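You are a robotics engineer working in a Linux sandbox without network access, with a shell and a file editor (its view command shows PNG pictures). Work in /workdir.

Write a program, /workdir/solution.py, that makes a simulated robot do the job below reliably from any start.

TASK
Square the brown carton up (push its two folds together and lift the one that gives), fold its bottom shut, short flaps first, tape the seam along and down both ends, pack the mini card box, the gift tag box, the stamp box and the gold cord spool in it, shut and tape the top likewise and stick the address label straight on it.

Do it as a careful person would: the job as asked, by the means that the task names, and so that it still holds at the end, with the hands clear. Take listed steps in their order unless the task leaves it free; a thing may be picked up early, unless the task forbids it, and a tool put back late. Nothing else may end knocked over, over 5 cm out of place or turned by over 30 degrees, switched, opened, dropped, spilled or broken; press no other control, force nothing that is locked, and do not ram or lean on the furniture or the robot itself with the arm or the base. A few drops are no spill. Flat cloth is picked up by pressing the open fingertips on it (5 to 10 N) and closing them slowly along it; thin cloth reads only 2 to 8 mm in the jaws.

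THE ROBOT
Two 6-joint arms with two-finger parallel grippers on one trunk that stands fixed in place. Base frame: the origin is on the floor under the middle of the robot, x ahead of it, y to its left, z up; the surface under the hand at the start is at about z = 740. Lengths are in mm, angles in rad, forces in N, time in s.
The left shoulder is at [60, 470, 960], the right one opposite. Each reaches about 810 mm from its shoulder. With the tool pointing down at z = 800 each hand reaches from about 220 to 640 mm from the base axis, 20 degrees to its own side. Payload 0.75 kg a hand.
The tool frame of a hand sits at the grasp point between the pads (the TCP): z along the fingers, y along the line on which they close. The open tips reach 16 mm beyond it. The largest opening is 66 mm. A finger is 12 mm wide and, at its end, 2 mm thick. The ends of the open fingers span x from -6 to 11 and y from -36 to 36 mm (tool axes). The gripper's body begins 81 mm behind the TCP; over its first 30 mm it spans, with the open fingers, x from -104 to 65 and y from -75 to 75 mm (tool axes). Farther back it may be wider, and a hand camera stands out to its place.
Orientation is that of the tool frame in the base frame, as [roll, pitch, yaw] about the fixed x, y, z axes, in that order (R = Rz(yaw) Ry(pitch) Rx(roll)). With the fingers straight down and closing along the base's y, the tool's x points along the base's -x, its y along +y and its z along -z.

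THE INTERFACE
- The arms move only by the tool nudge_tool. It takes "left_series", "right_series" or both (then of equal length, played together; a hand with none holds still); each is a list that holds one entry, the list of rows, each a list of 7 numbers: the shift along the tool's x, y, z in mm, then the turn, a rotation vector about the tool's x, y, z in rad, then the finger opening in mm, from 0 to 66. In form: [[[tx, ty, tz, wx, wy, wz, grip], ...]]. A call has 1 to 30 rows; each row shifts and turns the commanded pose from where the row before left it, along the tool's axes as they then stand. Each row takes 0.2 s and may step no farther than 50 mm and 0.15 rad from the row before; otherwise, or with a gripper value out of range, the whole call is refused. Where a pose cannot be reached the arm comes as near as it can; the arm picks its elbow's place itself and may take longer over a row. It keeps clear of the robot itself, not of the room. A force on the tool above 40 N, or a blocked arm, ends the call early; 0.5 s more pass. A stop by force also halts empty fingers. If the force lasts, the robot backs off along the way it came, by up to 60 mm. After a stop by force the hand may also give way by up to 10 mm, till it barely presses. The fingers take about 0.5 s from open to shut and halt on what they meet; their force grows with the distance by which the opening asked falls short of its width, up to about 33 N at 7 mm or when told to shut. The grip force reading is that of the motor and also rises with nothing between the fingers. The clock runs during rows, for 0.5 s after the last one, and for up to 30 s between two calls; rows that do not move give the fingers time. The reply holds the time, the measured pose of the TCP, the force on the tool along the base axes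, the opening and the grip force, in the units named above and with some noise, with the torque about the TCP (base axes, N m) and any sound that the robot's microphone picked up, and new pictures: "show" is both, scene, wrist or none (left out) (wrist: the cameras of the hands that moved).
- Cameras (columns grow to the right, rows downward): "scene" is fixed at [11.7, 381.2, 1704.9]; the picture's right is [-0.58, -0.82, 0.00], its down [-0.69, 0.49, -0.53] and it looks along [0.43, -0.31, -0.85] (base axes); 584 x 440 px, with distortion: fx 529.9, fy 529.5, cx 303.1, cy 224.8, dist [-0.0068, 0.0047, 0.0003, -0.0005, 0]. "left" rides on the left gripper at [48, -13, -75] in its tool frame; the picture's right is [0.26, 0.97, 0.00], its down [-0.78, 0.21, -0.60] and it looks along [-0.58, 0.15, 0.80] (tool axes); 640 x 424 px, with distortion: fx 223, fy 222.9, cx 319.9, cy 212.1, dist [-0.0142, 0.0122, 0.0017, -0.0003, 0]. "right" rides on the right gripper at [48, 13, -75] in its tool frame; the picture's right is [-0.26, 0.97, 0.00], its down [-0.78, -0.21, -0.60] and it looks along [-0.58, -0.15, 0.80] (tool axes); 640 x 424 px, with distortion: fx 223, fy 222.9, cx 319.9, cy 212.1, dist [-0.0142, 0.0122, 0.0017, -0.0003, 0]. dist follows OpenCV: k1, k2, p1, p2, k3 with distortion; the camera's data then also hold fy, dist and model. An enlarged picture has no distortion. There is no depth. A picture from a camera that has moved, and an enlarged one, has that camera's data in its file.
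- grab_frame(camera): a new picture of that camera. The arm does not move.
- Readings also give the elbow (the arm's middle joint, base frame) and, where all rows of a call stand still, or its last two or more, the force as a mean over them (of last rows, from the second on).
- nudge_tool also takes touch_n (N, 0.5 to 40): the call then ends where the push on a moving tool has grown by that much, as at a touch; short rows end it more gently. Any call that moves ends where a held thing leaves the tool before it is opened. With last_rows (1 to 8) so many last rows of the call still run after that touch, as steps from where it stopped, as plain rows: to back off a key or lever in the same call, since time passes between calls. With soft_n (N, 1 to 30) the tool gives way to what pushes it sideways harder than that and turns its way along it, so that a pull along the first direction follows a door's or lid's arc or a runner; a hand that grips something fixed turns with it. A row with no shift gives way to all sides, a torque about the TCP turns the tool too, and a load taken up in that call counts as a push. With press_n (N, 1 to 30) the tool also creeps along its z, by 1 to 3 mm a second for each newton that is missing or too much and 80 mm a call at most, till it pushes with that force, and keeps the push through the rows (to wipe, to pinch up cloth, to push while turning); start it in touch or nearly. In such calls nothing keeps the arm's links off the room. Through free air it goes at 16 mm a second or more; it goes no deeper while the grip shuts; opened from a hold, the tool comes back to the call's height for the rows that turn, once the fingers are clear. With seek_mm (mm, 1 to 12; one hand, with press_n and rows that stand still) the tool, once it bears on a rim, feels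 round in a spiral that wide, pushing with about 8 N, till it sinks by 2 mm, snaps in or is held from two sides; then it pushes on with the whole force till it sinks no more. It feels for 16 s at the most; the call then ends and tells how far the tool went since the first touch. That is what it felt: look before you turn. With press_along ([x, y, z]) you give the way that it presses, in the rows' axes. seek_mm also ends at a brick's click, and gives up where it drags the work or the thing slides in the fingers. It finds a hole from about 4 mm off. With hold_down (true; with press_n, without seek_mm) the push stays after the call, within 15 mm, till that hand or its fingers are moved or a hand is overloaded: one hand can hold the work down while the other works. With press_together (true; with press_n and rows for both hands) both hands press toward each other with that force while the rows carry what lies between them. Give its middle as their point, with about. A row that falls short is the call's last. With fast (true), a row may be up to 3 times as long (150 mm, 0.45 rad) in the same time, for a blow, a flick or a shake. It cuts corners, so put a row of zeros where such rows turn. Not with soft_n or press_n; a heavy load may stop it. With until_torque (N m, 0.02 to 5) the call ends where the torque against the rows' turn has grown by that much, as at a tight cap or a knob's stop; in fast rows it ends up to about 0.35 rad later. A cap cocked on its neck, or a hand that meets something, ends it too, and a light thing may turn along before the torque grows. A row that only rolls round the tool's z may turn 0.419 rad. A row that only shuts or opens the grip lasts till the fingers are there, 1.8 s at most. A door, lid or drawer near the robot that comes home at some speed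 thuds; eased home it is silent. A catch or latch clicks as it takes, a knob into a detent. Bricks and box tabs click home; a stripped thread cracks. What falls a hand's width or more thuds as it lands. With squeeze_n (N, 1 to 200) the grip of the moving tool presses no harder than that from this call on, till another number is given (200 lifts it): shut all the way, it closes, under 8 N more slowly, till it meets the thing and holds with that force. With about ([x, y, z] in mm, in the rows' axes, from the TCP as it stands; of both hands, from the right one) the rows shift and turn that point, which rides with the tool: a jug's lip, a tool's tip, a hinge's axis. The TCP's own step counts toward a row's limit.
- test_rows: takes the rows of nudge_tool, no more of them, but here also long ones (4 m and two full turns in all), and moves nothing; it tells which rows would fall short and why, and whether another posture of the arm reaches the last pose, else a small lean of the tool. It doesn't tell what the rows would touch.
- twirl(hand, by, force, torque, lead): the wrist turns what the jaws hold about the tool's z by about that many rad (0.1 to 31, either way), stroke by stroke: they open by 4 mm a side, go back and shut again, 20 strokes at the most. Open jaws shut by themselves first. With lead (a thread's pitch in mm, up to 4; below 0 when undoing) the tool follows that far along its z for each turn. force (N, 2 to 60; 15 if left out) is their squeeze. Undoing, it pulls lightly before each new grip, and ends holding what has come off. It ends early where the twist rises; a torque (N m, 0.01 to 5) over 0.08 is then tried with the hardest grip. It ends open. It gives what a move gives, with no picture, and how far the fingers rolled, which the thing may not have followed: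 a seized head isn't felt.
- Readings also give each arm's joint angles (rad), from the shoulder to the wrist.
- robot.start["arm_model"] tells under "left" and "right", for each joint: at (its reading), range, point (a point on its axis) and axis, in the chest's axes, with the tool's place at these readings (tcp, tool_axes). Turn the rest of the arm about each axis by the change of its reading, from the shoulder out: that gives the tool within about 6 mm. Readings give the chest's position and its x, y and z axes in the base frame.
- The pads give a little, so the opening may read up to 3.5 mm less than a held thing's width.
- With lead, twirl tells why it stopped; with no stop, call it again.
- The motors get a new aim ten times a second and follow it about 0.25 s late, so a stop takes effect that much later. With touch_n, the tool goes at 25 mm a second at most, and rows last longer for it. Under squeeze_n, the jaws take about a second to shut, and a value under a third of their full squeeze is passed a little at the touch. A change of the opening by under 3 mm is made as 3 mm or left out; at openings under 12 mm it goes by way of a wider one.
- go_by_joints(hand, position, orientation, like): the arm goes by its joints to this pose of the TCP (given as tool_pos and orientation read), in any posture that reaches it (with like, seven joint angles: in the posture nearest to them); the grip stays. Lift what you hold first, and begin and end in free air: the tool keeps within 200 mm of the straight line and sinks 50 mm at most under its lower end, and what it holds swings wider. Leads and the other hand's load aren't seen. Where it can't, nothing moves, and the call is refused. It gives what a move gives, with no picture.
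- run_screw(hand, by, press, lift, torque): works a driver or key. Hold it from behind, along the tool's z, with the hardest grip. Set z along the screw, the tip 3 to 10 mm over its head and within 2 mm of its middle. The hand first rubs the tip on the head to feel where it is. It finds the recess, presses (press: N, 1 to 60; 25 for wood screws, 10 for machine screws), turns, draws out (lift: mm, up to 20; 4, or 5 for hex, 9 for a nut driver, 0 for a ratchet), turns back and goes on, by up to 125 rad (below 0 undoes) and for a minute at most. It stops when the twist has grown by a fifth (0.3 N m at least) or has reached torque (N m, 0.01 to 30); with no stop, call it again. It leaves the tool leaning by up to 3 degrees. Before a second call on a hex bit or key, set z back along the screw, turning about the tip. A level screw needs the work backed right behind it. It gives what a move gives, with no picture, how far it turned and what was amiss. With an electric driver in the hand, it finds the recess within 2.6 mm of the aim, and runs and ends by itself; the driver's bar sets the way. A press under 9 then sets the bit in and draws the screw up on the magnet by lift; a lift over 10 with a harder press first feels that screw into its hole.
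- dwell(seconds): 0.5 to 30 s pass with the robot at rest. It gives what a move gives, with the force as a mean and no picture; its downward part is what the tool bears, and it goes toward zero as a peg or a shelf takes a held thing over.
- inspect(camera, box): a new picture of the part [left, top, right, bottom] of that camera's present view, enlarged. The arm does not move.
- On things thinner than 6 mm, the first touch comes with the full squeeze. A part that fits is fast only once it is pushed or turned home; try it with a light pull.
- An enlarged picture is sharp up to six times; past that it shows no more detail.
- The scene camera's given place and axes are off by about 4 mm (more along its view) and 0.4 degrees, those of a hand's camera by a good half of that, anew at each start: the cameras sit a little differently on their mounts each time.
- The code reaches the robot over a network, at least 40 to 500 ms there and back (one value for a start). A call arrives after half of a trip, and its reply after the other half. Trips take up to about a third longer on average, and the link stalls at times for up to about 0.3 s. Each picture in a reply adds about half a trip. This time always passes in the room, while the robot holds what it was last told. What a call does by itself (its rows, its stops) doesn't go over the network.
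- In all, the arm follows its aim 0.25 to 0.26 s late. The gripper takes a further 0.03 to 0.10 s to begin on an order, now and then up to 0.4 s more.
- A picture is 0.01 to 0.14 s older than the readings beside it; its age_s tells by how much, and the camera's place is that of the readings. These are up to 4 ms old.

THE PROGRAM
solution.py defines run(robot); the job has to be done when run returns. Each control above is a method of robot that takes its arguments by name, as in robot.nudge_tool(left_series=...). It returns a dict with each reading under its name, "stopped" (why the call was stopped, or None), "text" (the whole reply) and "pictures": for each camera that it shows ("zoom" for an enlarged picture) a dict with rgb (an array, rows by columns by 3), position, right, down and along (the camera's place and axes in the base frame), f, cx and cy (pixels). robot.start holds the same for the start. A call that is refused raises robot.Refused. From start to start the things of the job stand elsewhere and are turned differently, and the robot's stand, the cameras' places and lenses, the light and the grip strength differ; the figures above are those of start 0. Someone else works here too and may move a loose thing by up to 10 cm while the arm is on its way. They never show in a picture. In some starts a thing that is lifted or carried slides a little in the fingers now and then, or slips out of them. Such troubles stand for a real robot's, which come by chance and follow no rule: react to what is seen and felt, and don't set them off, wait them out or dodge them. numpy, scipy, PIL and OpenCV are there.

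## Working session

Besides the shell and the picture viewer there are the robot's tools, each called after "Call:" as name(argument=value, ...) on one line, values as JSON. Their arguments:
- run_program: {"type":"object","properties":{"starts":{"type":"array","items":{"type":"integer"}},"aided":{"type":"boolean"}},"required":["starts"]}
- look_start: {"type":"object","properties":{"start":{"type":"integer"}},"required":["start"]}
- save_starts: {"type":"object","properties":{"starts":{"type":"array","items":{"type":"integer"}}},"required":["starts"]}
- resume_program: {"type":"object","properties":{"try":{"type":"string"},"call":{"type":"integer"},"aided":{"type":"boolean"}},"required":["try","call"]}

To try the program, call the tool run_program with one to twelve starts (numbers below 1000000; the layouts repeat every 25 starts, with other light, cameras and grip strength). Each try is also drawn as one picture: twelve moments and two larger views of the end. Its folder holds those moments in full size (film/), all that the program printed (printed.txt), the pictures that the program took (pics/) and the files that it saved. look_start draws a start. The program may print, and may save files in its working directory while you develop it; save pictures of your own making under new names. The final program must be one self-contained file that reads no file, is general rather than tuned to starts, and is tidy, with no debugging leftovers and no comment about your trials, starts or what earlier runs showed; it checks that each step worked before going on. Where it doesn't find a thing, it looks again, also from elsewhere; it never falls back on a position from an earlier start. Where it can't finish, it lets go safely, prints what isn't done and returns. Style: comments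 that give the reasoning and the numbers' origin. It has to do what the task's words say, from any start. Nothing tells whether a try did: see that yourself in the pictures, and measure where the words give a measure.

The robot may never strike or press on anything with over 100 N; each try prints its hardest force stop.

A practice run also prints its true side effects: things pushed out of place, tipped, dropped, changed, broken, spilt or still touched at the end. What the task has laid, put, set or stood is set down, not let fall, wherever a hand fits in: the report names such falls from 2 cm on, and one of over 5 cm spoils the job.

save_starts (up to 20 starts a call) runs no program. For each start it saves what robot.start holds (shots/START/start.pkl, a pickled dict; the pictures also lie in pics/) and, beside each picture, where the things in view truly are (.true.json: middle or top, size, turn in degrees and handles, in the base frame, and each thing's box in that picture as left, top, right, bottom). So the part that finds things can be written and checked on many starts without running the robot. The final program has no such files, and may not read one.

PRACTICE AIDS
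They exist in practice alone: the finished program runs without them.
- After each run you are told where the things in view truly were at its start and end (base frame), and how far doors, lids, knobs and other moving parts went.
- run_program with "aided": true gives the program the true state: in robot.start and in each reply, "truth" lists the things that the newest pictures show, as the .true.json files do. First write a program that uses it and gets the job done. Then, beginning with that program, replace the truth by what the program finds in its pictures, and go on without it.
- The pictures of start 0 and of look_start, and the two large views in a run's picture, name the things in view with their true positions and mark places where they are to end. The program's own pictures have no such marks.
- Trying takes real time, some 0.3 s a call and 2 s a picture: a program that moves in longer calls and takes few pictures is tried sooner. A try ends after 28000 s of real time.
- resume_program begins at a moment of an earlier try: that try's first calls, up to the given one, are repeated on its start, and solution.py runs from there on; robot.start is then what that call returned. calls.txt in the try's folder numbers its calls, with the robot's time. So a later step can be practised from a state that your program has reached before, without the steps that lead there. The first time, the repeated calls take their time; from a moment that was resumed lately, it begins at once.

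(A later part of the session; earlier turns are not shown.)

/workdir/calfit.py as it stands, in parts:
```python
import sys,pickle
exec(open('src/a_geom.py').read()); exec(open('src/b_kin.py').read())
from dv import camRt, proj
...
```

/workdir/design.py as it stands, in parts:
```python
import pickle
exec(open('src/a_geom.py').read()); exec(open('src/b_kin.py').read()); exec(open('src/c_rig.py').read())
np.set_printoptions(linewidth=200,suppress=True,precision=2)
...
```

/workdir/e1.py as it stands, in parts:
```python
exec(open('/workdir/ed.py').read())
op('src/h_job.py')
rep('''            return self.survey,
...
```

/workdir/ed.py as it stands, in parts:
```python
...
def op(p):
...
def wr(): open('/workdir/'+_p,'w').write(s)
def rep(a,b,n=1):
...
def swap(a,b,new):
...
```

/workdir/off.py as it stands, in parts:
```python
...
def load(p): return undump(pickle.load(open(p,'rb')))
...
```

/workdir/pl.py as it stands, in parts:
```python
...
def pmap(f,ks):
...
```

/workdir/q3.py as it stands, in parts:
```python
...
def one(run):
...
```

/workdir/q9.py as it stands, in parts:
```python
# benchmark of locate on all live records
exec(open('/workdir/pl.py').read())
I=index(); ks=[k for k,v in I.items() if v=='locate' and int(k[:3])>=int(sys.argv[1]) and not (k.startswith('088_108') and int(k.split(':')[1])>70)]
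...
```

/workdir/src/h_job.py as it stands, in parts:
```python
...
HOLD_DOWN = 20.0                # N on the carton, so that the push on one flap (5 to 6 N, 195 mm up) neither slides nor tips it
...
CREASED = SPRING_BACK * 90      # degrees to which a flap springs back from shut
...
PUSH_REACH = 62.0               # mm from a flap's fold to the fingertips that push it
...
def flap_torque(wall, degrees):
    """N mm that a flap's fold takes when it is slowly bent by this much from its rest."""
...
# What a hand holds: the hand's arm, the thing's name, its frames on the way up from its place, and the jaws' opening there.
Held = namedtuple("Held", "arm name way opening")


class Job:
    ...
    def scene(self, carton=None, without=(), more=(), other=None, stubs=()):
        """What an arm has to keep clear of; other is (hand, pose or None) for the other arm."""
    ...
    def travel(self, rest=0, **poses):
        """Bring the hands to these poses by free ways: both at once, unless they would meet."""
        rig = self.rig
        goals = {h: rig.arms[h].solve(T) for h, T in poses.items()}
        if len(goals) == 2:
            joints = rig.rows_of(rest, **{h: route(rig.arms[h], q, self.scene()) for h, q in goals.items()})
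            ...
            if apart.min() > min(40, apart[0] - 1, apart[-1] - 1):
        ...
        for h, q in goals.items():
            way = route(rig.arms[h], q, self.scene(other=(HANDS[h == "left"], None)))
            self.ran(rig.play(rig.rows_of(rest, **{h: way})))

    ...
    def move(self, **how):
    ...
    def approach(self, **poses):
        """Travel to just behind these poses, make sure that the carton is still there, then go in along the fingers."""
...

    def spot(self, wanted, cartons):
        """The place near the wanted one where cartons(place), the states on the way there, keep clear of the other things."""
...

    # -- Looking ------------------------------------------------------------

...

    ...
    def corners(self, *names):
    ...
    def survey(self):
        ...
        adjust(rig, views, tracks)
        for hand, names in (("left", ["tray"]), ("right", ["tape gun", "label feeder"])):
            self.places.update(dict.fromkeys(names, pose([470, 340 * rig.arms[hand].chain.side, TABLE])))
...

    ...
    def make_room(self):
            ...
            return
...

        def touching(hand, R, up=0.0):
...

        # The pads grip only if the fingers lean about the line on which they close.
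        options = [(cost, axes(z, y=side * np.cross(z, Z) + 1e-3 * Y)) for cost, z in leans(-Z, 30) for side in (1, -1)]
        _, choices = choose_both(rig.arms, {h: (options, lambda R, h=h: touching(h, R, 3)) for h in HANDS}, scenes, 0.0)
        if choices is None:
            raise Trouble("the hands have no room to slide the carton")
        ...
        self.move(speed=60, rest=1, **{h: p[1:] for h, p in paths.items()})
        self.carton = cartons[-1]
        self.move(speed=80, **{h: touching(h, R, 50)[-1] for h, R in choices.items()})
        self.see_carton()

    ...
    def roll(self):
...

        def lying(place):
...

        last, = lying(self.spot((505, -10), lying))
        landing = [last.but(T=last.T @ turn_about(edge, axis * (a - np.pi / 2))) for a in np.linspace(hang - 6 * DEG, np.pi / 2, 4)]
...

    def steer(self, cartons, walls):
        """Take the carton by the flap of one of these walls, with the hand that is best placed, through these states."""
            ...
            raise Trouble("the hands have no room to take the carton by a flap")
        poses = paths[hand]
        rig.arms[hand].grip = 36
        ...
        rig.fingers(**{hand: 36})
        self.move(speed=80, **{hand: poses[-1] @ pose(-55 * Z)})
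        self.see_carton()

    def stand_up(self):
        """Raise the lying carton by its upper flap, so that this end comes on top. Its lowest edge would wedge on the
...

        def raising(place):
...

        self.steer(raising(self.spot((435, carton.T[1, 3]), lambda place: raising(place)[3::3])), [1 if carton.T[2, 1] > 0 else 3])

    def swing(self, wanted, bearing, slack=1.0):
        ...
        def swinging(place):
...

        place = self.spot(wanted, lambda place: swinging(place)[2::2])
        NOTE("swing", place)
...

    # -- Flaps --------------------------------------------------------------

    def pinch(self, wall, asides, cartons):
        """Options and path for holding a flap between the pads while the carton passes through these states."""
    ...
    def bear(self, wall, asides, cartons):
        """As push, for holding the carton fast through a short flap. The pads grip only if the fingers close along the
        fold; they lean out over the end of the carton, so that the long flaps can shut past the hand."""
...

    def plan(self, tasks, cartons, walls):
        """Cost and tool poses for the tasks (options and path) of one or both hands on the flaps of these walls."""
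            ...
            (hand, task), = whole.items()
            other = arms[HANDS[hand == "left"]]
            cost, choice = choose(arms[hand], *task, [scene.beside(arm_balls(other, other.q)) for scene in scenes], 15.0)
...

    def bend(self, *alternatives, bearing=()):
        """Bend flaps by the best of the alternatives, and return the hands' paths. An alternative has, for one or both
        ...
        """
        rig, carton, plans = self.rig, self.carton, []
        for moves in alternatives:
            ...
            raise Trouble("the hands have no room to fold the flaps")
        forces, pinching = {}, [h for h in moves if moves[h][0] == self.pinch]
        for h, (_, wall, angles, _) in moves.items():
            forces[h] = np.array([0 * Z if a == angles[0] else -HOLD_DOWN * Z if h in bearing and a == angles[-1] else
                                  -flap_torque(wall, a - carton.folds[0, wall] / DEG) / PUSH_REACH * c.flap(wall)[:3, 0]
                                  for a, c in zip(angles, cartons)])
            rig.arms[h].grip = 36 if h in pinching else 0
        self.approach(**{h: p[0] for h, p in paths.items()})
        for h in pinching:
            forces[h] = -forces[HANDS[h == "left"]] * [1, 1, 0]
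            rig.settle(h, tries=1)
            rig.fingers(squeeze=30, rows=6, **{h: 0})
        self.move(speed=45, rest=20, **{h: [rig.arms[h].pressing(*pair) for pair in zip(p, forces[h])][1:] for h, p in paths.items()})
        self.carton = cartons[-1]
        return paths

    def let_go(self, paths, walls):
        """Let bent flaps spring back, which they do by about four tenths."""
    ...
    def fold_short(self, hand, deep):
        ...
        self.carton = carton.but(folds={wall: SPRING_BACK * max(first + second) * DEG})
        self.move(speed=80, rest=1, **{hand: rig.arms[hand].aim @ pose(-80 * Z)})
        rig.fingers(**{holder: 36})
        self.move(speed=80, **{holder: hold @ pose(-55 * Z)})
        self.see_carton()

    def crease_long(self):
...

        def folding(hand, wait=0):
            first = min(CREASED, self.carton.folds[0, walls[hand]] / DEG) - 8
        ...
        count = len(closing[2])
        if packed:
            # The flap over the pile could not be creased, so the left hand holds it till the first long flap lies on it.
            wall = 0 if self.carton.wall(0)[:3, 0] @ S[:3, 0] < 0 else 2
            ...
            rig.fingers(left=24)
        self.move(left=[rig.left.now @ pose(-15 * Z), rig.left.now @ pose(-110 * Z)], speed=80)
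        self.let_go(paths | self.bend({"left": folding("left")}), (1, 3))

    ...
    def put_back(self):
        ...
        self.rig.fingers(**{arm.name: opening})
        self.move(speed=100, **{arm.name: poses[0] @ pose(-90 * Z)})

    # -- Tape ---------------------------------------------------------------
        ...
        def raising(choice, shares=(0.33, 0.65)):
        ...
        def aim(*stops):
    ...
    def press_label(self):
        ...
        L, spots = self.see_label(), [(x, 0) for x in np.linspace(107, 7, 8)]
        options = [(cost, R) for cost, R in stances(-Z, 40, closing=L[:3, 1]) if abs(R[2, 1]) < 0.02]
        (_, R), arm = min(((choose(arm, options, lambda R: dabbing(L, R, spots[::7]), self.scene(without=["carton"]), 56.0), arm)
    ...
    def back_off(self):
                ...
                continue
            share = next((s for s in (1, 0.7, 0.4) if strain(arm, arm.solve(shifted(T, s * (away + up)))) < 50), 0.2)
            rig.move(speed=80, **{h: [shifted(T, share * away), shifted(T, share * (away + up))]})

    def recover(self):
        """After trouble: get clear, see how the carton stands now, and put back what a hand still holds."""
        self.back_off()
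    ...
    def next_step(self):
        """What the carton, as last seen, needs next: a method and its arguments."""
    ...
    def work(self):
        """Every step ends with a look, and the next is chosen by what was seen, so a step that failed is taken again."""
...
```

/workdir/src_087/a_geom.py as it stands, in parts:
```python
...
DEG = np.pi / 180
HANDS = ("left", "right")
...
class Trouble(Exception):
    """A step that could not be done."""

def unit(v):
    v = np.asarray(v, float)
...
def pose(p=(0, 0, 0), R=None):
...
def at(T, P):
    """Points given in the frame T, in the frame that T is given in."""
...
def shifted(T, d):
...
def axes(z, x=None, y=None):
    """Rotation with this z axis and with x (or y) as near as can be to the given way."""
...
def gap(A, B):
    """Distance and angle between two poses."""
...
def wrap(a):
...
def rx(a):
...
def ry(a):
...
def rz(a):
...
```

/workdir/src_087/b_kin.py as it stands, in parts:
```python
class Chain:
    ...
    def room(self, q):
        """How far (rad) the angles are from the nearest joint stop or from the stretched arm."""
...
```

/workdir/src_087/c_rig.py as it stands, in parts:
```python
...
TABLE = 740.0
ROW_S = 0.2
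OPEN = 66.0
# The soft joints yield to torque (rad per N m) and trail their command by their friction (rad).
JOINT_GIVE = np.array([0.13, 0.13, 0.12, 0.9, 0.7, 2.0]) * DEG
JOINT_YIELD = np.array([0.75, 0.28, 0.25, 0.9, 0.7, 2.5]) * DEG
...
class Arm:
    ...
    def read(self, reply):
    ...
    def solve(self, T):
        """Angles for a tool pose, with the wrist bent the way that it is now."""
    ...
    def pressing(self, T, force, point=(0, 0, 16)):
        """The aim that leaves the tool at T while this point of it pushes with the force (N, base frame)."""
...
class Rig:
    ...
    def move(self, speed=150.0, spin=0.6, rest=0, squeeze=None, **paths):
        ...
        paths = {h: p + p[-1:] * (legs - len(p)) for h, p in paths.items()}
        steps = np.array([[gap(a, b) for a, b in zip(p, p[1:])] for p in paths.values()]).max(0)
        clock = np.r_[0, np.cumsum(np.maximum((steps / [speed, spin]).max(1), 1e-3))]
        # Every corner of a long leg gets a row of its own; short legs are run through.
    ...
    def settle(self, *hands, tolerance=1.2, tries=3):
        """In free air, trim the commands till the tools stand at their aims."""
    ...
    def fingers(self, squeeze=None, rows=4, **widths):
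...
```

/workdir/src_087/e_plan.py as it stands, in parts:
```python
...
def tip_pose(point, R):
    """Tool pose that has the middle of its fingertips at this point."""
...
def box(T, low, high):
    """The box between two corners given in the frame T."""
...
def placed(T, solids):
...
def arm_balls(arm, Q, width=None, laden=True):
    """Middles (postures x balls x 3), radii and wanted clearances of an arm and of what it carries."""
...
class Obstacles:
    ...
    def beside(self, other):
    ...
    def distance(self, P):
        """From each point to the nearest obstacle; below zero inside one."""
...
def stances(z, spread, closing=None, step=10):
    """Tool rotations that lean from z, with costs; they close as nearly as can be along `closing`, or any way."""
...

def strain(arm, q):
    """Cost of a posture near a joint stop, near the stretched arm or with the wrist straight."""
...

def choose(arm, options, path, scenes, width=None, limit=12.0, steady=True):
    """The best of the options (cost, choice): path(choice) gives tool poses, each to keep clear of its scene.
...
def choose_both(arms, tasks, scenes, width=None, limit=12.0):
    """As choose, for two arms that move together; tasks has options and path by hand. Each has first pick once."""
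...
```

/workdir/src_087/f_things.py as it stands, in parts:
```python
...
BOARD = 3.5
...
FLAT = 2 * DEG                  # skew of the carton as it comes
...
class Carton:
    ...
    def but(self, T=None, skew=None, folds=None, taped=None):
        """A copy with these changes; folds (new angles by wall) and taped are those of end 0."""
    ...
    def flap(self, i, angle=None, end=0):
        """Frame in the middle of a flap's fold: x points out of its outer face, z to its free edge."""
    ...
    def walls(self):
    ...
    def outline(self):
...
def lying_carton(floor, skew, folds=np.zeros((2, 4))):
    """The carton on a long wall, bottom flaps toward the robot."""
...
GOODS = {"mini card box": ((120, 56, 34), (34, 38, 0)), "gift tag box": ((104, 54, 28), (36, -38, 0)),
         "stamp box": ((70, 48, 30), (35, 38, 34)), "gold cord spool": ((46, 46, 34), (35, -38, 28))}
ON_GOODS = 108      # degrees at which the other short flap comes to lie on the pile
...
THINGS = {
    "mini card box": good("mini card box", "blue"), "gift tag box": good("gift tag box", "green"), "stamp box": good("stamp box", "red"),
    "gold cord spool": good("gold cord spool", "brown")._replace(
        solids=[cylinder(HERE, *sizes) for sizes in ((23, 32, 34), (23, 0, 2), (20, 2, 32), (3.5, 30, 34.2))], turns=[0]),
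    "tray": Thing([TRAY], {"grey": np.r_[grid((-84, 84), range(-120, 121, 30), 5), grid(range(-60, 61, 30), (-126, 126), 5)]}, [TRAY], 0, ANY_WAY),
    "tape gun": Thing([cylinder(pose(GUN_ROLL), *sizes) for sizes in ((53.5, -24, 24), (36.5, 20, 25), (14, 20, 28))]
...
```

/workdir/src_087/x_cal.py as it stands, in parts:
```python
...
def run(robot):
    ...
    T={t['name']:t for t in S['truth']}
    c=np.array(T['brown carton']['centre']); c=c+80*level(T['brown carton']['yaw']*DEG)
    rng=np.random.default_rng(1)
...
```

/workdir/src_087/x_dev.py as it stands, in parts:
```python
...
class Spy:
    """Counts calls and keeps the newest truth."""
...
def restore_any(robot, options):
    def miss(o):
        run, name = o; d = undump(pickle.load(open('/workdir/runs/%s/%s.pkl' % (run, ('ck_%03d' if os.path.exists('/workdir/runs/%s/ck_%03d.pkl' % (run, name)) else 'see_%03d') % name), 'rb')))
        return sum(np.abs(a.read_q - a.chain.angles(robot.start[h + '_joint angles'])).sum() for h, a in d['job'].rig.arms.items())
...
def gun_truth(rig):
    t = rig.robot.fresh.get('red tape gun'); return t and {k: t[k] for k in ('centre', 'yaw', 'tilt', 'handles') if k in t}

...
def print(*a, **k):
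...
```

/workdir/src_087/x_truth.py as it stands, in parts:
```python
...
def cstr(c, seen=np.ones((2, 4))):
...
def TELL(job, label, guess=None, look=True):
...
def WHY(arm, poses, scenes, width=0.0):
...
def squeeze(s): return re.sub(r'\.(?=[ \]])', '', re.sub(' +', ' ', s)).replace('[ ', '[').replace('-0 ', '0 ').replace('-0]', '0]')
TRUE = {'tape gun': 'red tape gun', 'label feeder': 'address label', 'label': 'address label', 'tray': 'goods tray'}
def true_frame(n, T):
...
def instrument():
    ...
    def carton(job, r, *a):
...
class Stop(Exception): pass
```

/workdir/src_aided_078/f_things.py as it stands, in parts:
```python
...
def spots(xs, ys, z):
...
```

```bash
cd /workdir && cat > fake.py <<'E'
# a stand-in robot without physics: arms go exactly where told, perception is ideal. For checking plans offline.
exec(open('/workdir/pl.py').read())
class FakeRig(Rig):
    def call(self, control, **kw): return {'stopped': None, 'text': ''}
    def jump(self, h, q): a = self.arms[h]; a.aim_q = q; a.read_q = q - a.offset; return True
    def play(self, joints, **o):
        n = len(next(iter(joints.values()))); self.rows = getattr(self, 'rows', 0) + n + 4 * int(np.ceil(n / 30)); self.heard += 'rip'
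        for h, qs in joints.items():
            a = self.arms[h]
            for q in qs:
                if a.chain.room(q) < 0.02: print('  !! limit', h, np.round(q / DEG), [f.name for f in traceback.extract_stack()][-6:-2]); break
            for p, q in zip([a.aim_q] + list(qs), qs):
                if np.abs(p - q).max() > 0.35: print('  !! jump', h, np.round(p / DEG), np.round(q / DEG), [f.name for f in traceback.extract_stack()][-6:-2]); break
            a.aim_q = qs[-1]; a.read_q = qs[-1] - a.offset; a.width = max(a.grip, 20)
        return True
NOISE = [0, np.random.default_rng(0)]
def _fit_carton(sights, c, screens):
    k, r = NOISE
    if k: c = c.but(T=pose(c.T[:3, 3] + k * np.r_[r.normal(0, 6, 2), 0], rz(k * r.normal(0, 2) * DEG) @ c.T[:3, :3]), skew=c.skew + k * r.normal(0, 2) * DEG * (c.skew > 1 and not any(c.taped)))
    return c, 0, 1.0
fit_carton = _fit_carton
def search_carton(sights, guesses, *a): return guesses[0], 0, 1.0
def find(sights, thing, T, *a): return T
def match(sights, thing, T, *a): return T, 1.0, 0
def fit(sights, f, sig, *a): return np.zeros(len(sig)), 0, 1.0
def tape_gaps(*a): return 0
Job.sights = lambda *a: []
def fake(job): job.rig.__class__ = FakeRig; return job
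def ckjob(a):
    p = a.split(':'); return fake(load('runs/%s/ck_%03d.pkl' % (p[0].replace('_', '_start'), int(p[1])))['job'])
def fakejob(n):
    start = pickle.load(open('/workdir/shots/%d/start.pkl' % n, 'rb'))
    class R: pass
    r = R(); r.start = start; job = fake(Job(r)); T = {}
    for f in glob.glob('/workdir/shots/%d/pics/000_*.true.json' % n):
        for t in json.load(open(f))['things']: T[t['name']] = t
    if 'brown carton' not in T or 'goods tray' not in T: return None
    c = T['brown carton']
    T.setdefault('red tape gun', dict(centre=[c['centre'][0] + 15, c['centre'][1] - 365, 0], yaw=0))
    T.setdefault('address label', dict(centre=[400, c['centre'][1] - 560, 815], yaw=-90))
    tr = true_frame('tray', T)
    for k, n in enumerate(GOODS): T.setdefault(n, dict(centre=at(tr, [[0, 88, 0], [0, 0, 0], [-40, -88, 0], [50, -88, 0]][k]), yaw=T['goods tray']['yaw']))
    for n in ['tray', 'tape gun', 'label feeder'] + list(GOODS):
        job.places[n] = true_frame(n, T); job.things[n] = placed(job.places[n], THINGS[n].bulk)
    job.carton = job.last_seen = lying_carton(pose([*c['centre'][:2], TABLE], rz(c['yaw'] * DEG)), FLAT)
    job.things['leaflet'] = [box(pose([max(770, c['centre'][0] + 340), 0, 873], axes([-0.9, 0, 0.42], y=Z)), [-300, -150, -5], [300, 150, 5])]
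    corner = [job.corners("label feeder")[:, 0].max() + 15, job.corners("tape gun")[:, 1].min() - 15, TABLE]
    job.things["rest"] = [box(pose(corner), [0, 0, 0], [400, -400, 110])]
    return job
E
cat > dr.py <<'E'
# dr.py run:ck [steps] : dry run from a checkpoint
exec(open('/workdir/fake.py').read())
job = ckjob(sys.argv[1]) if ':' in sys.argv[1] else fakejob(int(sys.argv[1]))
for k in range(int(sys.argv[2]) if len(sys.argv) > 2 else 1):
    s = job.next_step(); print('==', s[0].__name__, s[1:], cstr(job.carton))
    try: s[0](*s[1:])
    except Trouble as t: print('Trouble', t); break
E
python3 - <<'E'
exec(open('/workdir/ed.py').read())
op('src/e_plan.py')
rep('''def strain(arm, q):''','''def gripping(normal):
    """Tool rotations, with costs, in which the pads touch a face, and not just the slippery fingers: those that lean
    mainly about the line on which they close."""
    return [((lean / 30) ** 2 + abs(cant) / 10, axes(-normal, x=[0.3, 0.1, 1]) @ rz(a * DEG) @ rx(cant * DEG) @ ry(lean * DEG))
            for a in range(0, 360, 15) for lean in range(-30, 31, 10) for cant in (-5, 0, 5)]


def strain(arm, q):''')
wr()
op('src/h_job.py')
swap('''        # The pads grip only if the fingers lean about the line on which they close.
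''','''        if choices is None:''','''        _, choices = choose_both(rig.arms, {h: (gripping(Z), lambda R, h=h: touching(h, R, 3)) for h in HANDS}, scenes, 0.0)
''')
swap('''        """As push, for holding the carton fast through''','''    def plan(self''','''        """As push, for holding the carton fast through a flap that comes to lie on the goods."""
        def path(choice):
            R, aside = choice
            return [tip_pose(at(c.flap(wall), [BOARD / 2 + 8 * (c is cartons[0]), aside, 46]), R) for c in cartons]

        return [(cost + k / 3, (R, aside)) for cost, R in gripping(cartons[-1].flap(wall)[:3, 0]) for k, aside in enumerate(asides)], path

''')
swap('''    def bend(self''','''        rig, carton, plans''','''    def bend(self, *alternatives):
        """Bend flaps by the best of the alternatives, and return the hands' paths. An alternative has, for one or both
        hands, the method (pinch, bear or push), the wall, the angles (degrees) and the places along the flap.

        The carton slides more easily than a flap bends, so a hand that pinches or bears takes up the other one's push,
        and a hand whose flap lies shut holds the carton down through it.
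        """
''')
swap('''        forces, pinching = {}''','''        self.carton = cartons[-1]
        return paths''','''        forces, pinching = {}, [h for h in moves if moves[h][0] == self.pinch]
        for h, (_, wall, angles, _) in moves.items():
            forces[h] = np.array([0 * Z if a == angles[0] else -HOLD_DOWN * Z if a == angles[-1] > 90 else
                                  -flap_torque(wall, a - carton.folds[0, wall] / DEG) / PUSH_REACH * c.flap(wall)[:3, 0]
                                  for a, c in zip(angles, cartons)])
            rig.arms[h].grip = 36 if h in pinching else 0
        for h in moves:
            if moves[h][0] != self.push:
                forces[h][:, :2] = -forces[other(h)][:, :2]
        self.approach(**{h: p[0] for h, p in paths.items()})
        for h in pinching:
            forces[h][:, 2] = -4
            rig.settle(h, tries=1)
            rig.fingers(squeeze=30, rows=6, **{h: 0})
        self.move(speed=28, rest=15, **{h: [rig.arms[h].pressing(*pair) for pair in zip(p, forces[h])][1:] for h, p in paths.items()})
''')
swap('''        def folding(hand, wait=0):''','''        if packed:
            self.carton = self.carton.but(folds={wall: np.pi / 2})''','''        def folding(hand, wait=0, asides=(0, -20, 20)):
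            first = min(CREASED, self.carton.folds[0, walls[hand]] / DEG) - 8
            return self.push, walls[hand], [first] * (1 + wait) + [a for a in (-12, 8, 25, 45, 65, 80, 91) if a > first + 10], asides

        if packed:
            # The flap over the pile could not be creased, so the left hand holds it till the first long flap lies on it.
            # The right hand pushes close to it, or the carton would swing round the left one.
            wall = 0 if self.carton.wall(0)[:3, 0] @ S[:3, 0] < 0 else 2
            closing, first = folding("right", 2, (-40, -25, -10)), self.carton.folds[0, wall] / DEG - 8
            holding = self.bear, wall, [first, (first + ON_GOODS) / 2] + [ON_GOODS] * (len(closing[2]) - 2), (-32, -26, -38)
        else:
            # A push under the flared flap would lift the light carton and tilt it about the pinched flap's fold.
            # Bending that flap inward first presses the carton down against this.
            closing, first = folding("right", 1), self.carton.folds[0, walls["left"]] / DEG
            holding = self.pinch, walls["left"], [first] + [max(first, min(a + 28, 8)) for a in closing[2][1:]], (0, -20, 20)
        paths = self.bend({"left": holding, "right": closing})
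''')
s=s.replace('HANDS[h == "left"]','other(h)').replace('HANDS[hand == "left"]','other(hand)')
rep('''            other = arms[other(hand)]
            cost, choice = choose(arms[hand], *task, [scene.beside(arm_balls(other, other.q)) for scene in scenes], 15.0)''','''            idle = arms[other(hand)]
            cost, choice = choose(arms[hand], *task, [scene.beside(arm_balls(idle, idle.q)) for scene in scenes], 15.0)''')
s=s.replace('other(h)','opposite(h)').replace('other(hand)','opposite(hand)')
wr()
op('src/a_geom.py')
rep('''def unit(v):''','''def opposite(hand):
    return HANDS[hand == "left"]


def unit(v):''')
wr()
E
grep -n 'HANDS\[' src/*.py | head; for c in 089_101:541 089_108:183 089_104:520 089_101:183; do python3 dr.py $c | grep -v 'pick look\|fit 0\|unmoved' | cut -c1-220; done
```

```text
src/a_geom.py:26:    return HANDS[hand == "left"]
src/e_plan.py:162:    for first, second in (HANDS, HANDS[::-1]):
src/h_job.py:567:        paths = self.bend(*({a: (self.pinch, near, pulled, [0, 20, -20]), b: (self.push, 4 - near, pushed, [0, 20, -20])} for a, b in (HANDS, HANDS[::-1])))
== crease_long () K[399.  47. 791.] hd -94 up[-0. -0. 57.] skew 92 F0[90,-22,53,-24] F1[90,90,90,90]
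   swing [420  10]
   plan [1] 2.94 (left,(0,-50,1))
   plan [3] 7.48 (left,(-40,20,-1))
   plan [1] 12.00
   plan [3] 0.57 (right,(0,0,1))
   plan [2, np.int64(3)] 1.54 (right,(z[ 0.67  0.48 -0.57] y[ 0.53 -0.84 -0.08],0,-40)) (left,(z[-0.18  0.16 -0.97] y[-0.98  0.08  0.2 ],-32))
  !! limit left [ -50.   65.   11.   -2.  121. -135.] ['<module>', 'crease_long', 'move']
   plan [np.int64(1)] 0.49 (left,(z[-0.24 -0.65 -0.73] y[-0.96  0.03  0.28],0,0))
  !! limit left [ -47.   62.   15.   -7.  117. -132.] ['<module>', 'crease_long', 'bend', 'approach']
== crease_long () K[403.   9. 872.] hd -90 up[ 0.  0. 57.] skew 91 F0[92,-24,90,-25] F1[0,0,0,0]
   swing [420 -10]
   plan [1] 3.38 (left,(40,-50,1))
   plan [3] 3.07 (left,(-40,40,-1))
   plan [1] 12.00
   plan [3] 0.51 (right,(0,0,1))
   plan [np.int64(1), np.int64(3)] 0.99 (left,(0,-20,1)) (right,(z[ 0.33  0.55 -0.77] y[0.88 0.12 0.46],0,0))
   plan [np.int64(1)] 0.41 (left,(z[-0.14 -0.65 -0.75] y[ 0.21  0.72 -0.66],0,0))
== crease_long () K[402.  47. 794.] hd -93 up[-0. -0. 57.] skew 92 F0[94,-22,55,-25] F1[90,90,90,90]
   swing [400  50]
   plan [1] 2.56 (left,(0,-50,1))
   plan [3] 1.89 (left,(-40,10,-1))
   plan [1] 12.00
   plan [3] 0.51 (right,(0,0,1))
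   plan [2, np.int64(3)] 0.69 (right,(z[ 0.67  0.48 -0.56] y[-0.53  0.84  0.08],0,-40)) (left,(z[-0.26  0.17 -0.95] y[-0.96  0.07  0.28],-32))
   plan [np.int64(1)] 0.24 (left,(z[-0.46 -0.65 -0.6 ] y[-0.71  0.68 -0.19],0,0))
== crease_long () K[403.   4. 870.] hd -90 up[-0. -0. 57.] skew 91 F0[92,-20,89,-24] F1[0,0,0,0]
   swing [420  10]
   plan [1] 3.02 (left,(20,-50,1))
   plan [3] 1.62 (left,(0,40,-1))
   plan [1] 12.00
   plan [3] 0.48 (right,(0,0,1))
   plan [np.int64(1), np.int64(3)] 0.96 (left,(0,-20,1)) (right,(z[ 0.32  0.55 -0.77] y[0.88 0.12 0.46],0,0))
   plan [np.int64(1)] 0.41 (left,(z[-0.14 -0.65 -0.75] y[ 0.22  0.71 -0.67],0,0))
```

```bash
cd /workdir && python3 - <<'E'
exec(open('/workdir/ed.py').read())
op('src/e_plan.py')
rep('''def choose(arm, options''','''def within_reach(arm, T, shift):
    """As much of this shift from the pose T as the arm can follow."""
    return shift * next((s for s in (1, 0.85, 0.7, 0.55, 0.4) if strain(arm, arm.solve(shifted(T, s * shift))) < 50), 0.2)


def choose(arm, options''')
wr()
op('src/h_job.py')
rep('''    def spot(self''','''    def withdraw(self, **distances):
        """Draw the hands back along their fingers."""
        arms = [self.rig.arms[h] for h in distances]
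        self.move(speed=80, **{arm.name: shifted(arm.aim, within_reach(arm, arm.aim, -distances[arm.name] * arm.aim[:3, 2])) for arm in arms})

    def spot(self''')
rep('''        self.move(left=[rig.left.now @ pose(-15 * Z), rig.left.now @ pose(-110 * Z)], speed=80)
''','''        self.move(left=rig.left.now @ pose(-15 * Z), speed=80)
        self.withdraw(left=80)
''')
rep('''        self.move(speed=80, **{hand: poses[-1] @ pose(-55 * Z)})
''','''        self.withdraw(**{hand: 55})
''')
rep('''        self.move(speed=80, rest=1, **{hand: rig.arms[hand].aim @ pose(-80 * Z)})
''','''        self.withdraw(**{hand: 80})
''')
rep('''        self.move(speed=80, **{holder: hold @ pose(-55 * Z)})
''','''        self.withdraw(**{holder: 55})
''')
rep('''        self.move(speed=100, **{arm.name: poses[0] @ pose(-90 * Z)})
''','''        self.withdraw(**{arm.name: 90})
''')
swap('''            share = next((s for s in (1, 0.7, 0.4)''','''
    def recover''','''            rig.move(speed=80, **{h: [shifted(T, within_reach(arm, T, shift)) for shift in (away, away + up)]})
''')
wr()
E
cat > q7.py <<'E'
exec(open('/workdir/fake.py').read())
job=ckjob('089_102:94'); print(cstr(job.carton)); print({n:np.round(p[:2,3]) for n,p in job.places.items()}, job.things['leaflet'][0][0][:3,3])
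def steer(cartons,walls):
    print(cstr(cartons[-1]))
    for h in HANDS:
        opts,path=job.pinch(walls[0],(0,20,-20,40,-40,60,-60),cartons); sc=[job.scene(c,stubs=walls) for c in cartons[:1]+cartons]
        P=lambda c:[path(c)[0]@pose(-55*Z)]+path(c); o=job.rig.arms[opposite(h)]
        for scs in (sc,[s.beside(arm_balls(o,o.q)) for s in sc]):
            c,ch=choose(job.rig.arms[h],opts,P,scs,15.,limit=300); print(h,c,ch)
            if ch: WHY(job.rig.arms[h],P(ch),scs,15.)
job.steer=steer; job.stand_up()
E
python3 q7.py
```

```text
K[503.  -9. 822.] hd -95 up[ 0. 57. -0.] skew 87 F0[2,-1,2,0] F1[0,0,0,0]
{'tray': array([441., 249.]), 'tape gun': array([ 583., -424.]), 'label feeder': array([ 314., -557.]), 'mini card box': array([529., 251.]), 'gift tag box': array([438., 247.]), 'stamp box': array([350., 296.]), 'gold cord spool': array([350., 200.])} [ 806.57 -113.58  906.29]
K[435.  -9. 873.] hd -90 up[ 0.  0. 57.] skew 87 F0[2,-1,2,0] F1[0,0,0,0]
left 100.91102574577502 (0, 0, 1)
       #6 short -22 ball[ 0 10 7] at[ 463 -12 1055] strain 100.0[-61 45 29 33 85 34]
       #7 short -17 ball[15 -7 10] at[ 469 2 1043] strain 100.0[-57 53 11 24 97 41]
       #8 short -24 ball[ 35 -26 19] at[ 468 23 1021] strain 100.0[-53 54 11 15 103 43]
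       #9 short -22 ball[ 72 -33 -26] at[ 467 59 1052] strain 100.0[-50 56 11 7 107 43]
left 100.91102574577502 (0, 0, 1)
       #6 short -19 ball[ -98 9 -132] at[ 371 -107 1163] strain 100.0[-61 45 29 33 85 34]
       #7 short -17 ball[15 -7 10] at[ 469 2 1043] strain 100.0[-57 53 11 24 97 41]
       #8 short -24 ball[ 35 -26 19] at[ 468 23 1021] strain 100.0[-53 54 11 15 103 43]
       #9 short -22 ball[ 72 -33 -26] at[ 467 59 1052] strain 100.0[-50 56 11 7 107 43]
right 100.86635670938121 (0, 0, -1)
       #6 short -22 ball[ -5 -10 7] at[ 463 -7 1055] strain 1.4[ 60 41 36 -34 83 -30]
       #7 short -18 ball[12 0 9] at[ 473 -24 1048] strain 100.0[ 56 53 11 -24 98 -40]
       #8 short -19 ball[26 18 17] at[ 474 -39 1026] strain 100.0[ 51 53 11 -15 103 -43]
       #9 short -28 ball[47 33 12] at[ 472 -60 1015] strain 100.0[ 48 55 11 -7 107 -44]
right 100.86635670938121 (0, 0, -1)
       #6 short -22 ball[ -5 -10 7] at[ 463 -7 1055] strain 1.4[ 60 41 36 -34 83 -30]
       #7 short -18 ball[12 0 9] at[ 473 -24 1048] strain 100.0[ 56 53 11 -24 98 -40]
       #8 short -19 ball[26 18 17] at[ 474 -39 1026] strain 100.0[ 51 53 11 -15 103 -43]
       #9 short -28 ball[47 33 12] at[ 472 -60 1015] strain 100.0[ 48 55 11 -7 107 -44]
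```

```bash
cd /workdir && python3 - <<'E'
exec(open('/workdir/ed.py').read())
op('src/h_job.py')
swap('''    def spot(self''','''    # -- Looking''','''    def spots(self, wanted, cartons):
        """Costs and places near the wanted one, best first: cartons(place), the states on the way there, are to keep
        clear of the other things."""
        others = self.scene(without=("table", "stand", "carton"))
        places = [(wanted[0] + x, wanted[1] + y) for x in (-20, 0, 20) for y in range(-60, 81, 10)]
        return sorted((np.linalg.norm(np.subtract(place, wanted) / [25, 40])
                       + max(0.0, 22 - min(others.distance(c.outline()).min() for c in cartons(place))) / 3, place) for place in places)

''')
rep('''lying(self.spot((505, -10), lying))''','''lying(self.spots((505, -10), lying)[0][1])''')
swap('''    def steer(self''','''        poses = paths[hand]''','''    def steer(self, spots, states, walls):
        """Take the carton by the flap of one of these walls through states(place), with the hand and to the place that suit best."""
        rig, best, hand = self.rig, np.inf, None
        for rough, place in spots:
            for h, wall in product(HANDS, walls if rough + 1.5 < best else ()):
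                way = states(place)
                cost, found = self.plan({h: self.pinch(wall, (0, 20, -20, 40, -40, 60, -60), way)}, way, [wall])
                if found and rough + cost < best:
                    best, hand, paths, cartons = rough + cost, h, found, way
        if hand is None:
            raise Trouble("the hands have no room to take the carton by a flap")
''')
rep('''        self.steer(raising(self.spot((435, carton.T[1, 3]), lambda place: raising(place)[3::3])), [1 if carton.T[2, 1] > 0 else 3])''',
'''        self.steer(self.spots((420, carton.T[1, 3]), lambda place: raising(place)[3::3]), raising, [1 if carton.T[2, 1] > 0 else 3])''')
swap('''        place = self.spot(wanted, lambda''','''
    # -- Flaps''','''        spots = self.spots(wanted, lambda place: swinging(place)[2::2])
        # A tube that the table's friction holds askew springs back when it is lifted.
        if np.linalg.norm(spots[0][1] - T[:2, 3]) > 18 * slack or abs(spin) > 6 * DEG * slack or abs(self.carton.skew - np.pi / 2) > 10 * DEG:
            self.steer(spots, swinging, (1, 3))
''')
wr()
op('src/a_geom.py'); rep('namedtuple\n','namedtuple\nfrom itertools import product\n'); wr()
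E
cat > dall.py <<'E'
# dall.py noise seed [layouts]: dry run of whole job on layouts; prints troubles, limits and high costs
exec(open('/workdir/fake.py').read())
import io, contextlib
def one(n):
    NOISE[:] = float(sys.argv[1]), np.random.default_rng(int(sys.argv[2]) + 100 * n)
    job = fakejob(n); o = '%d:' % n
    if job is None: return o + ' -'
    for k in range(40):
        s = job.next_step(); f = io.StringIO(); t0 = time.process_time()
        try:
            with contextlib.redirect_stdout(f): s[0](*s[1:])
        except Trouble as t: return o + ' TROUBLE %s %s %s' % (s[0].__name__, t, cstr(job.carton))
        L = f.getvalue().split('\n'); c = [(float(m[2]), m[1]) for l in L if (m := re.match(r' +((?:pick|pack|label|square|slide|plan \[.*,).*?) (\d+\.\d\d) ', l))]
        if c and max(c)[0] > 4 and s[0].__name__ != 'flare': o += ' %s(%s %.1f)' % (s[0].__name__, max(c)[1][:22], max(c)[0])
        if time.process_time() - t0 > 12: o += ' %s(%.0fs)' % (s[0].__name__, time.process_time() - t0)
        for l in L:
            if '!!' in l: o += '\n   ' + squeeze(l)
        if job.done: return o + ' ok %d steps %d rows' % (k + 1, job.rig.rows)
    return o + ' LOOP ' + s[0].__name__
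for r in pmap(one, [int(a) for a in sys.argv[3:]] or range(25)): print(r)
E
python3 dr.py 089_102:94 | tail -12; time python3 dall.py 1 0
```

```text
   plan [1] 4.27 (left,(60,-30,1))
   plan [1] 12.00
   plan [1] 12.00
   plan [1] 1.88 (right,(-20,30,-1))
   plan [1] 12.00
   plan [1] 1.69 (right,(0,30,-1))
   plan [1] 12.00
   plan [1] 3.33 (right,(-60,30,-1))
   unmoved carton 1.00 [0. 0. 0.] 0.00
   pick look left 0.03 (112,46,0)
   pick look right 0.06 (-112,46,0)
   fit 0 1.00
Still running in the background as job /tmp/bash_jobs.1000/db2dbeb8bf69 (pid 7820).
```

```bash
tail -n +13 /tmp/bash_jobs.1000/db2dbeb8bf69/stdout | cut -c1-230; cat /tmp/bash_jobs.1000/db2dbeb8bf69/stderr
```

```text
0:
    !! jump left [-53 3 123 113 26 -45] [-52 1 118 89 21 -21] ['one', 'stand_up', 'steer', 'move']
    !! jump left [-63 6 103 26 31 -104] [-58 5 104 7 29 -83] ['mapstar', 'one', 'roll', 'move'] ok 21 steps 5031 rows
1: square_up(16s)
    !! jump left [-54 0 120 89 22 -22] [-52 -1 115 62 22 3] ['one', 'stand_up', 'steer', 'move']
    !! jump left [-61 6 108 25 21 -102] [-56 5 109 -1 20 -75] ['mapstar', 'one', 'roll', 'move']
    !! jump left [-58 18 101 80 21 -22] [-56 17 97 58 20 -1] ['one', 'stand_up', 'steer', 'move'] ok 21 steps 5045 rows
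2: -
3: square_up(16s)
    !! jump left [-58 9 110 90 26 -30] [-56 8 106 69 23 -10] ['one', 'stand_up', 'steer', 'move']
    !! jump left [-62 8 106 30 25 -110] [-57 6 107 9 22 -87] ['mapstar', 'one', 'roll', 'move']
    !! jump right [58 19 100 -80 21 21] [57 18 96 -57 20 0] ['one', 'stand_up', 'steer', 'move'] ok 21 steps 4928 rows
4: square_up(square 4.2) square_up(20s)
    !! jump left [-57 0 120 87 26 -23] [-55 -1 115 64 25 0] ['one', 'stand_up', 'steer', 'move']
    !! jump left [-62 4 108 35 27 -108] [-58 4 108 14 24 -86] ['mapstar', 'one', 'roll', 'move']
    !! jump right [58 17 102 -82 20 23] [56 17 98 -58 19 0] ['one', 'stand_up', 'steer', 'move'] take_label(label 4.5) ok 21 steps 4996 rows
5: stand_up(14s)
    !! jump left [-55 13 111 119 22 -52] [-54 11 107 94 16 -28] ['one', 'stand_up', 'steer', 'move']
    !! jump left [-61 6 103 25 30 -102] [-56 6 104 5 28 -80] ['mapstar', 'one', 'roll', 'move']
    !! jump right [60 18 106 -103 23 41] [59 17 102 -83 19 23] ['one', 'stand_up', 'steer', 'move'] ok 21 steps 4911 rows
6: square_up(24s)
    !! jump left [-61 0 109 23 32 71] [-56 0 109 4 30 93] ['mapstar', 'one', 'roll', 'move'] seal(pick take up the tape  4.5) ok 21 steps 5003 rows
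7: square_up(14s)
    !! jump left [-62 6 104 26 30 -103] [-57 5 104 5 27 -80] ['mapstar', 'one', 'roll', 'move']
    !! jump left [-59 20 98 78 23 -21] [-57 19 95 58 22 -2] ['one', 'stand_up', 'steer', 'move'] ok 21 steps 4970 rows
8: square_up(16s)
    !! jump left [-62 8 102 25 29 -101] [-57 7 103 4 27 -79] ['mapstar', 'one', 'roll', 'move']
    !! jump right [59 18 100 -81 21 22] [57 18 96 -57 20 0] ['one', 'stand_up', 'steer', 'move'] take_label(label 5.0) ok 21 steps 5022 rows
9: square_up(14s)
    !! jump left [-57 9 109 92 21 -29] [-55 9 105 66 19 -5] ['one', 'stand_up', 'steer', 'move']
    !! jump left [-63 10 98 26 32 -103] [-58 8 100 7 29 -83] ['mapstar', 'one', 'roll', 'move']
    !! jump right [60 18 100 -81 22 22] [58 18 97 -58 20 1] ['one', 'stand_up', 'steer', 'move'] ok 21 steps 4877 rows
10:
    !! jump left [-59 6 105 13 26 -93] [-54 6 104 -9 26 -69] ['mapstar', 'one', 'roll', 'move']
    !! jump left [-59 19 99 80 22 -21] [-57 19 96 58 21 -1] ['one', 'stand_up', 'steer', 'move'] ok 21 steps 4912 rows
11:
    !! jump left [-58 9 105 69 24 -10] [-56 8 100 47 25 11] ['one', 'stand_up', 'steer', 'move']
    !! jump right [59 19 99 -79 21 21] [57 19 95 -57 20 -1] ['one', 'stand_up', 'steer', 'move'] ok 21 steps 4912 rows
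12: stand_up(23s)
    !! jump left [-64 9 102 37 30 -111] [-59 7 103 18 25 -91] ['mapstar', 'one', 'roll', 'move']
    !! jump left [-58 19 100 80 20 -21] [-56 18 96 56 19 1] ['one', 'stand_up', 'steer', 'move'] ok 21 steps 4802 rows
13: square_up(18s)
    !! jump left [-61 0 115 31 21 -109] [-56 -1 116 3 19 -79] ['mapstar', 'one', 'roll', 'move'] ok 21 steps 5018 rows
14: stand_up(13s)
    !! jump left [-61 8 102 21 28 -95] [-56 7 102 0 27 -73] ['mapstar', 'one', 'roll', 'move']
    !! jump right [60 18 105 -102 23 41] [58 18 101 -82 19 22] ['one', 'stand_up', 'steer', 'move'] ok 21 steps 4919 rows
15: square_up(17s)
    !! jump left [-63 6 112 39 24 -103] [-58 4 113 18 20 -80] ['mapstar', 'one', 'roll', 'move'] TROUBLE press_label the hands have no room to press the label on K[408.  48. 810.] hd -31 up[ 0. -0. 57.] skew 105 F0[90,90,90,90] F1
16: square_up(13s)
    !! jump left [-59 10 114 114 26 -49] [-58 9 110 93 21 -30] ['one', 'stand_up', 'steer', 'move']
    !! jump left [-64 5 107 33 27 -106] [-59 5 107 12 24 -83] ['mapstar', 'one', 'roll', 'move']
    !! jump right [58 17 102 -82 20 23] [56 17 98 -57 19 0] ['one', 'stand_up', 'steer', 'move'] ok 21 steps 4895 rows
17: square_up(16s)
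    !! jump left [-61 5 104 21 30 84] [-56 5 103 2 29 105] ['mapstar', 'one', 'roll', 'move'] ok 21 steps 5005 rows
18: square_up(14s)
    !! jump left [-55 4 115 84 27 -20] [-53 3 110 63 26 1] ['one', 'stand_up', 'steer', 'move']
    !! jump left [-65 5 106 38 29 -113] [-60 5 107 18 25 -92] ['mapstar', 'one', 'roll', 'move']
    !! jump right [59 18 100 -81 20 21] [57 18 96 -56 19 -2] ['one', 'stand_up', 'steer', 'move'] ok 21 steps 4958 rows
19: square_up(13s)
    !! jump left [-56 0 120 86 28 -23] [-54 0 115 65 27 -3] ['one', 'stand_up', 'steer', 'move']
    !! jump left [-63 5 108 31 26 -111] [-59 4 108 11 24 -90] ['mapstar', 'one', 'roll', 'move']
    !! jump right [60 18 101 -81 22 23] [57 18 97 -59 21 2] ['one', 'stand_up', 'steer', 'move'] ok 21 steps 4973 rows
20: square_up(13s)
    !! jump left [-58 12 113 114 25 -49] [-56 10 109 93 20 -29] ['one', 'stand_up', 'steer', 'move'] take_label(label 4.7) ok 21 steps 5341 rows
21: square_up(14s) stand_up(12s)
    !! jump left [-40 9 114 -120 25 16] [-39 9 110 -102 23 -5] ['one', 'stand_up', 'steer', 'move']
    !! jump left [-62 9 103 32 27 -112] [-58 7 104 12 24 -92] ['mapstar', 'one', 'roll', 'move']
    !! jump right [59 18 101 -81 21 23] [57 18 97 -58 20 1] ['one', 'stand_up', 'steer', 'move'] take_label(label 4.8) ok 21 steps 4929 rows
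22: square_up(15s)
    !! jump left [-61 6 107 27 24 -105] [-57 4 108 6 23 -83] ['mapstar', 'one', 'roll', 'move'] ok 21 steps 4971 rows
23: square_up(14s)
    !! jump left [-59 5 106 15 24 -95] [-53 5 106 -10 25 -68] ['mapstar', 'one', 'roll', 'move']
    !! jump right [58 17 102 -82 21 23] [56 17 98 -59 19 1] ['one', 'stand_up', 'steer', 'move'] ok 21 steps 5002 rows
24: -

real	9m33.509s
user	18m21.748s
sys	0m20.932s
```

```bash
cd /workdir && python3 - <<'E'
exec(open('/workdir/ed.py').read())
op('src/h_job.py')
rep('''[(cost, R) for cost, R in stances(-Z, 40, closing=L[:3, 1]) if abs(R[2, 1]) < 0.02]''','''[((lean / 30) ** 2, axes(-Z, y=side * L[:3, 1]) @ ry(lean * DEG)) for lean in range(-40, 41, 10) for side in (1, -1)]''')
wr()
op('src/c_rig.py')
rep('''        steps = np.array([[gap(a, b) for a, b in zip(p, p[1:])] for p in paths.values()]).max(0)
        clock = np.r_[0, np.cumsum(np.maximum((steps / [speed, spin]).max(1), 1e-3))]''','''        steps = np.array([[(*gap(a, b), np.abs(wrap(self.arms[h].solve(a) - self.arms[h].solve(b))).max()) for a, b in zip(p, p[1:])]
                          for h, p in paths.items()]).max(0)
        clock = np.r_[0, np.cumsum(np.maximum((steps / [speed, spin, JOINT_SPEED]).max(1), 1e-3))]''')
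rep('''OPEN = 66.0
''','''OPEN = 66.0
JOINT_SPEED = 1.2       # rad/s in straight moves; a nearly straight wrist would else whip round
''')
wr()
E
sed -i 's/> 0.35: print/> 0.5: print/' fake.py
cat > src/x_main.py <<'E'
RESUME = [('089_start101', 541), ('089_start108', 183)]
def run(robot):
    global STOP
    instrument()
    job = restore_any(robot, RESUME) if RESUME else Job(Spy(robot))
    STOP = ('seal', job.carton.taped[1]); job.recover = lambda: (_ for _ in ()).throw(Stop())
    bend = job.bend
    def b(*a):
        r = bend(*a); TELL(job, 'bent'); return r
    job.bend = b
    try: job.work()
    except Stop: pass
E
sh b.sh
```

```text
(no output)
```

Call:
resume_program(try="089_start101", call=541, aided=true)

```text
start 101: the program ran to its end; ended at 1189 s after 37 calls; force stops 0; side effects: none; picture: runs/092_start101/film.png
truly, at the start (base frame, mm): brown carton middle [378.0, 127.0, 742.0], turned -97.0 degrees; mini card box middle [526.0, 371.0, 761.0], turned -96.0 degrees; brown carton inside top [334.0, 132.0, 823.0], turned -97.0 degrees; gift tag box middle [436.0, 378.0, 758.0], turned -101.0 degrees; stamp box middle [355.0, 438.0, 759.0], turned -94.0 degrees; gold cord spool middle [342.0, 344.0, 761.0], turned 82.0 degrees; address label middle [331.0, -429.0, 815.0], turned -70.0 degrees; brown carton back bottom flap middle [267.0, -20.0, 751.0], turned to 0.0 degrees (shut 90.0, open 0.0); brown carton back wall middle [358.0, -32.0, 751.0], turned to 178.0 degrees (shut 90.0, open 0.0); brown carton front bottom flap middle [287.0, 138.0, 742.0], turned to 0.0 degrees (shut 90.0, open 0.0); brown carton left bottom flap middle [295.0, 168.0, 748.0], turned to 0.0 degrees (shut 90.0, open 0.0);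 brown carton back top flap middle [448.0, -44.0, 751.0], turned to 0.0 degrees (shut 90.0, open 0.0); brown carton left wall middle [382.0, 157.0, 748.0], turned to 2.0 degrees (shut 90.0, open 0.0); goods tray middle [437.0, 383.0, 745.0], turned -98.0 degrees; brown carton front top flap middle [469.0, 115.0, 742.0], turned to 0.0 degrees (shut 90.0, open 0.0); brown carton left top flap middle [469.0, 145.0, 748.0], turned to 0.0 degrees (shut 90.0, open 0.0)
truly, at the end (base frame, mm): brown carton middle [461.0, 76.0, 792.0], turned -36.0 degrees; mini card box middle [414.0, 62.0, 764.0], turned -38.0 degrees; gift tag box middle [364.0, -3.0, 761.0], turned -36.0 degrees; stamp box middle [405.0, 58.0, 796.0], turned -36.0 degrees; address label middle [331.0, -429.0, 815.0], turned -70.0 degrees; brown carton back top flap middle [390.0, -34.0, 867.0], turned to 53.3 degrees (shut 90.0, open 0.0); brown carton front top flap middle [442.0, 50.0, 868.0], turned to 51.6 degrees (shut 90.0, open 0.0); brown carton left top flap middle [359.0, 51.0, 840.0], turned to 88.8 degrees (shut 90.0, open 0.0); brown carton right top flap middle [473.0, -35.0, 839.0], turned to 89.9 degrees (shut 90.0, open 0.0); brown carton back wall middle [370.0, -60.0, 792.0], turned to 92.4 degrees (shut 90.0, open 0.0); brown carton left wall middle [325.0, 73.0, 792.0], turned to 87.6 degrees (shut 90.0, open 0.0); red tape gun middle [428.0, -222.0, 769.0], turned -3.0 degrees; brown carton right wall middle [506.0, -58.0, 792.0], turned to 87.6 degrees (shut 90.0, open 0.0); brown carton left bottom flap middle [359.0, 51.0, 745.0], turned to 89.7 degrees (shut 90.0, open 0.0); label feeder middle [355.0, -420.0, 777.0], turned -70.0 degrees; brown carton front bottom flap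 middle [437.0, 43.0, 742.0], turned to 90.0 degrees (shut 90.0, open 0.0)
truly, parts that move: brown carton back bottom flap turns from 90 (shut) to 0 (open) degrees: 0 at the start, 0 to 90 on the way, 90 at the end; brown carton back wall turns from 90 (shut) to 0 (open) degrees: 178 at the start, 92.4 to 178 on the way, 92.4 at the end; brown carton front bottom flap turns from 90 (shut) to 0 (open) degrees: 0 at the start, 0 to 90 on the way, 90 at the end; brown carton left bottom flap turns from 90 (shut) to 0 (open) degrees: 0 at the start, 0 to 89.7 on the way, 89.7 at the end; brown carton back top flap turns from 90 (shut) to 0 (open) degrees: 0 at the start, -25.4 to 90.3 on the way, 53.3 at the end; brown carton left wall turns from 90 (shut) to 0 (open) degrees: 2 at the start, 2 to 87.6 on the way, 87.6 at the end; brown carton front top flap turns from 90 (shut) to 0 (open) degrees: 0 at the start, -21.3 to 90.3 on the way, 51.6 at the end; brown carton left top flap turns from 90 (shut) to 0 (open) degrees: 0 at the start, 0 to 109.8 on the way, 88.8 at the end
```

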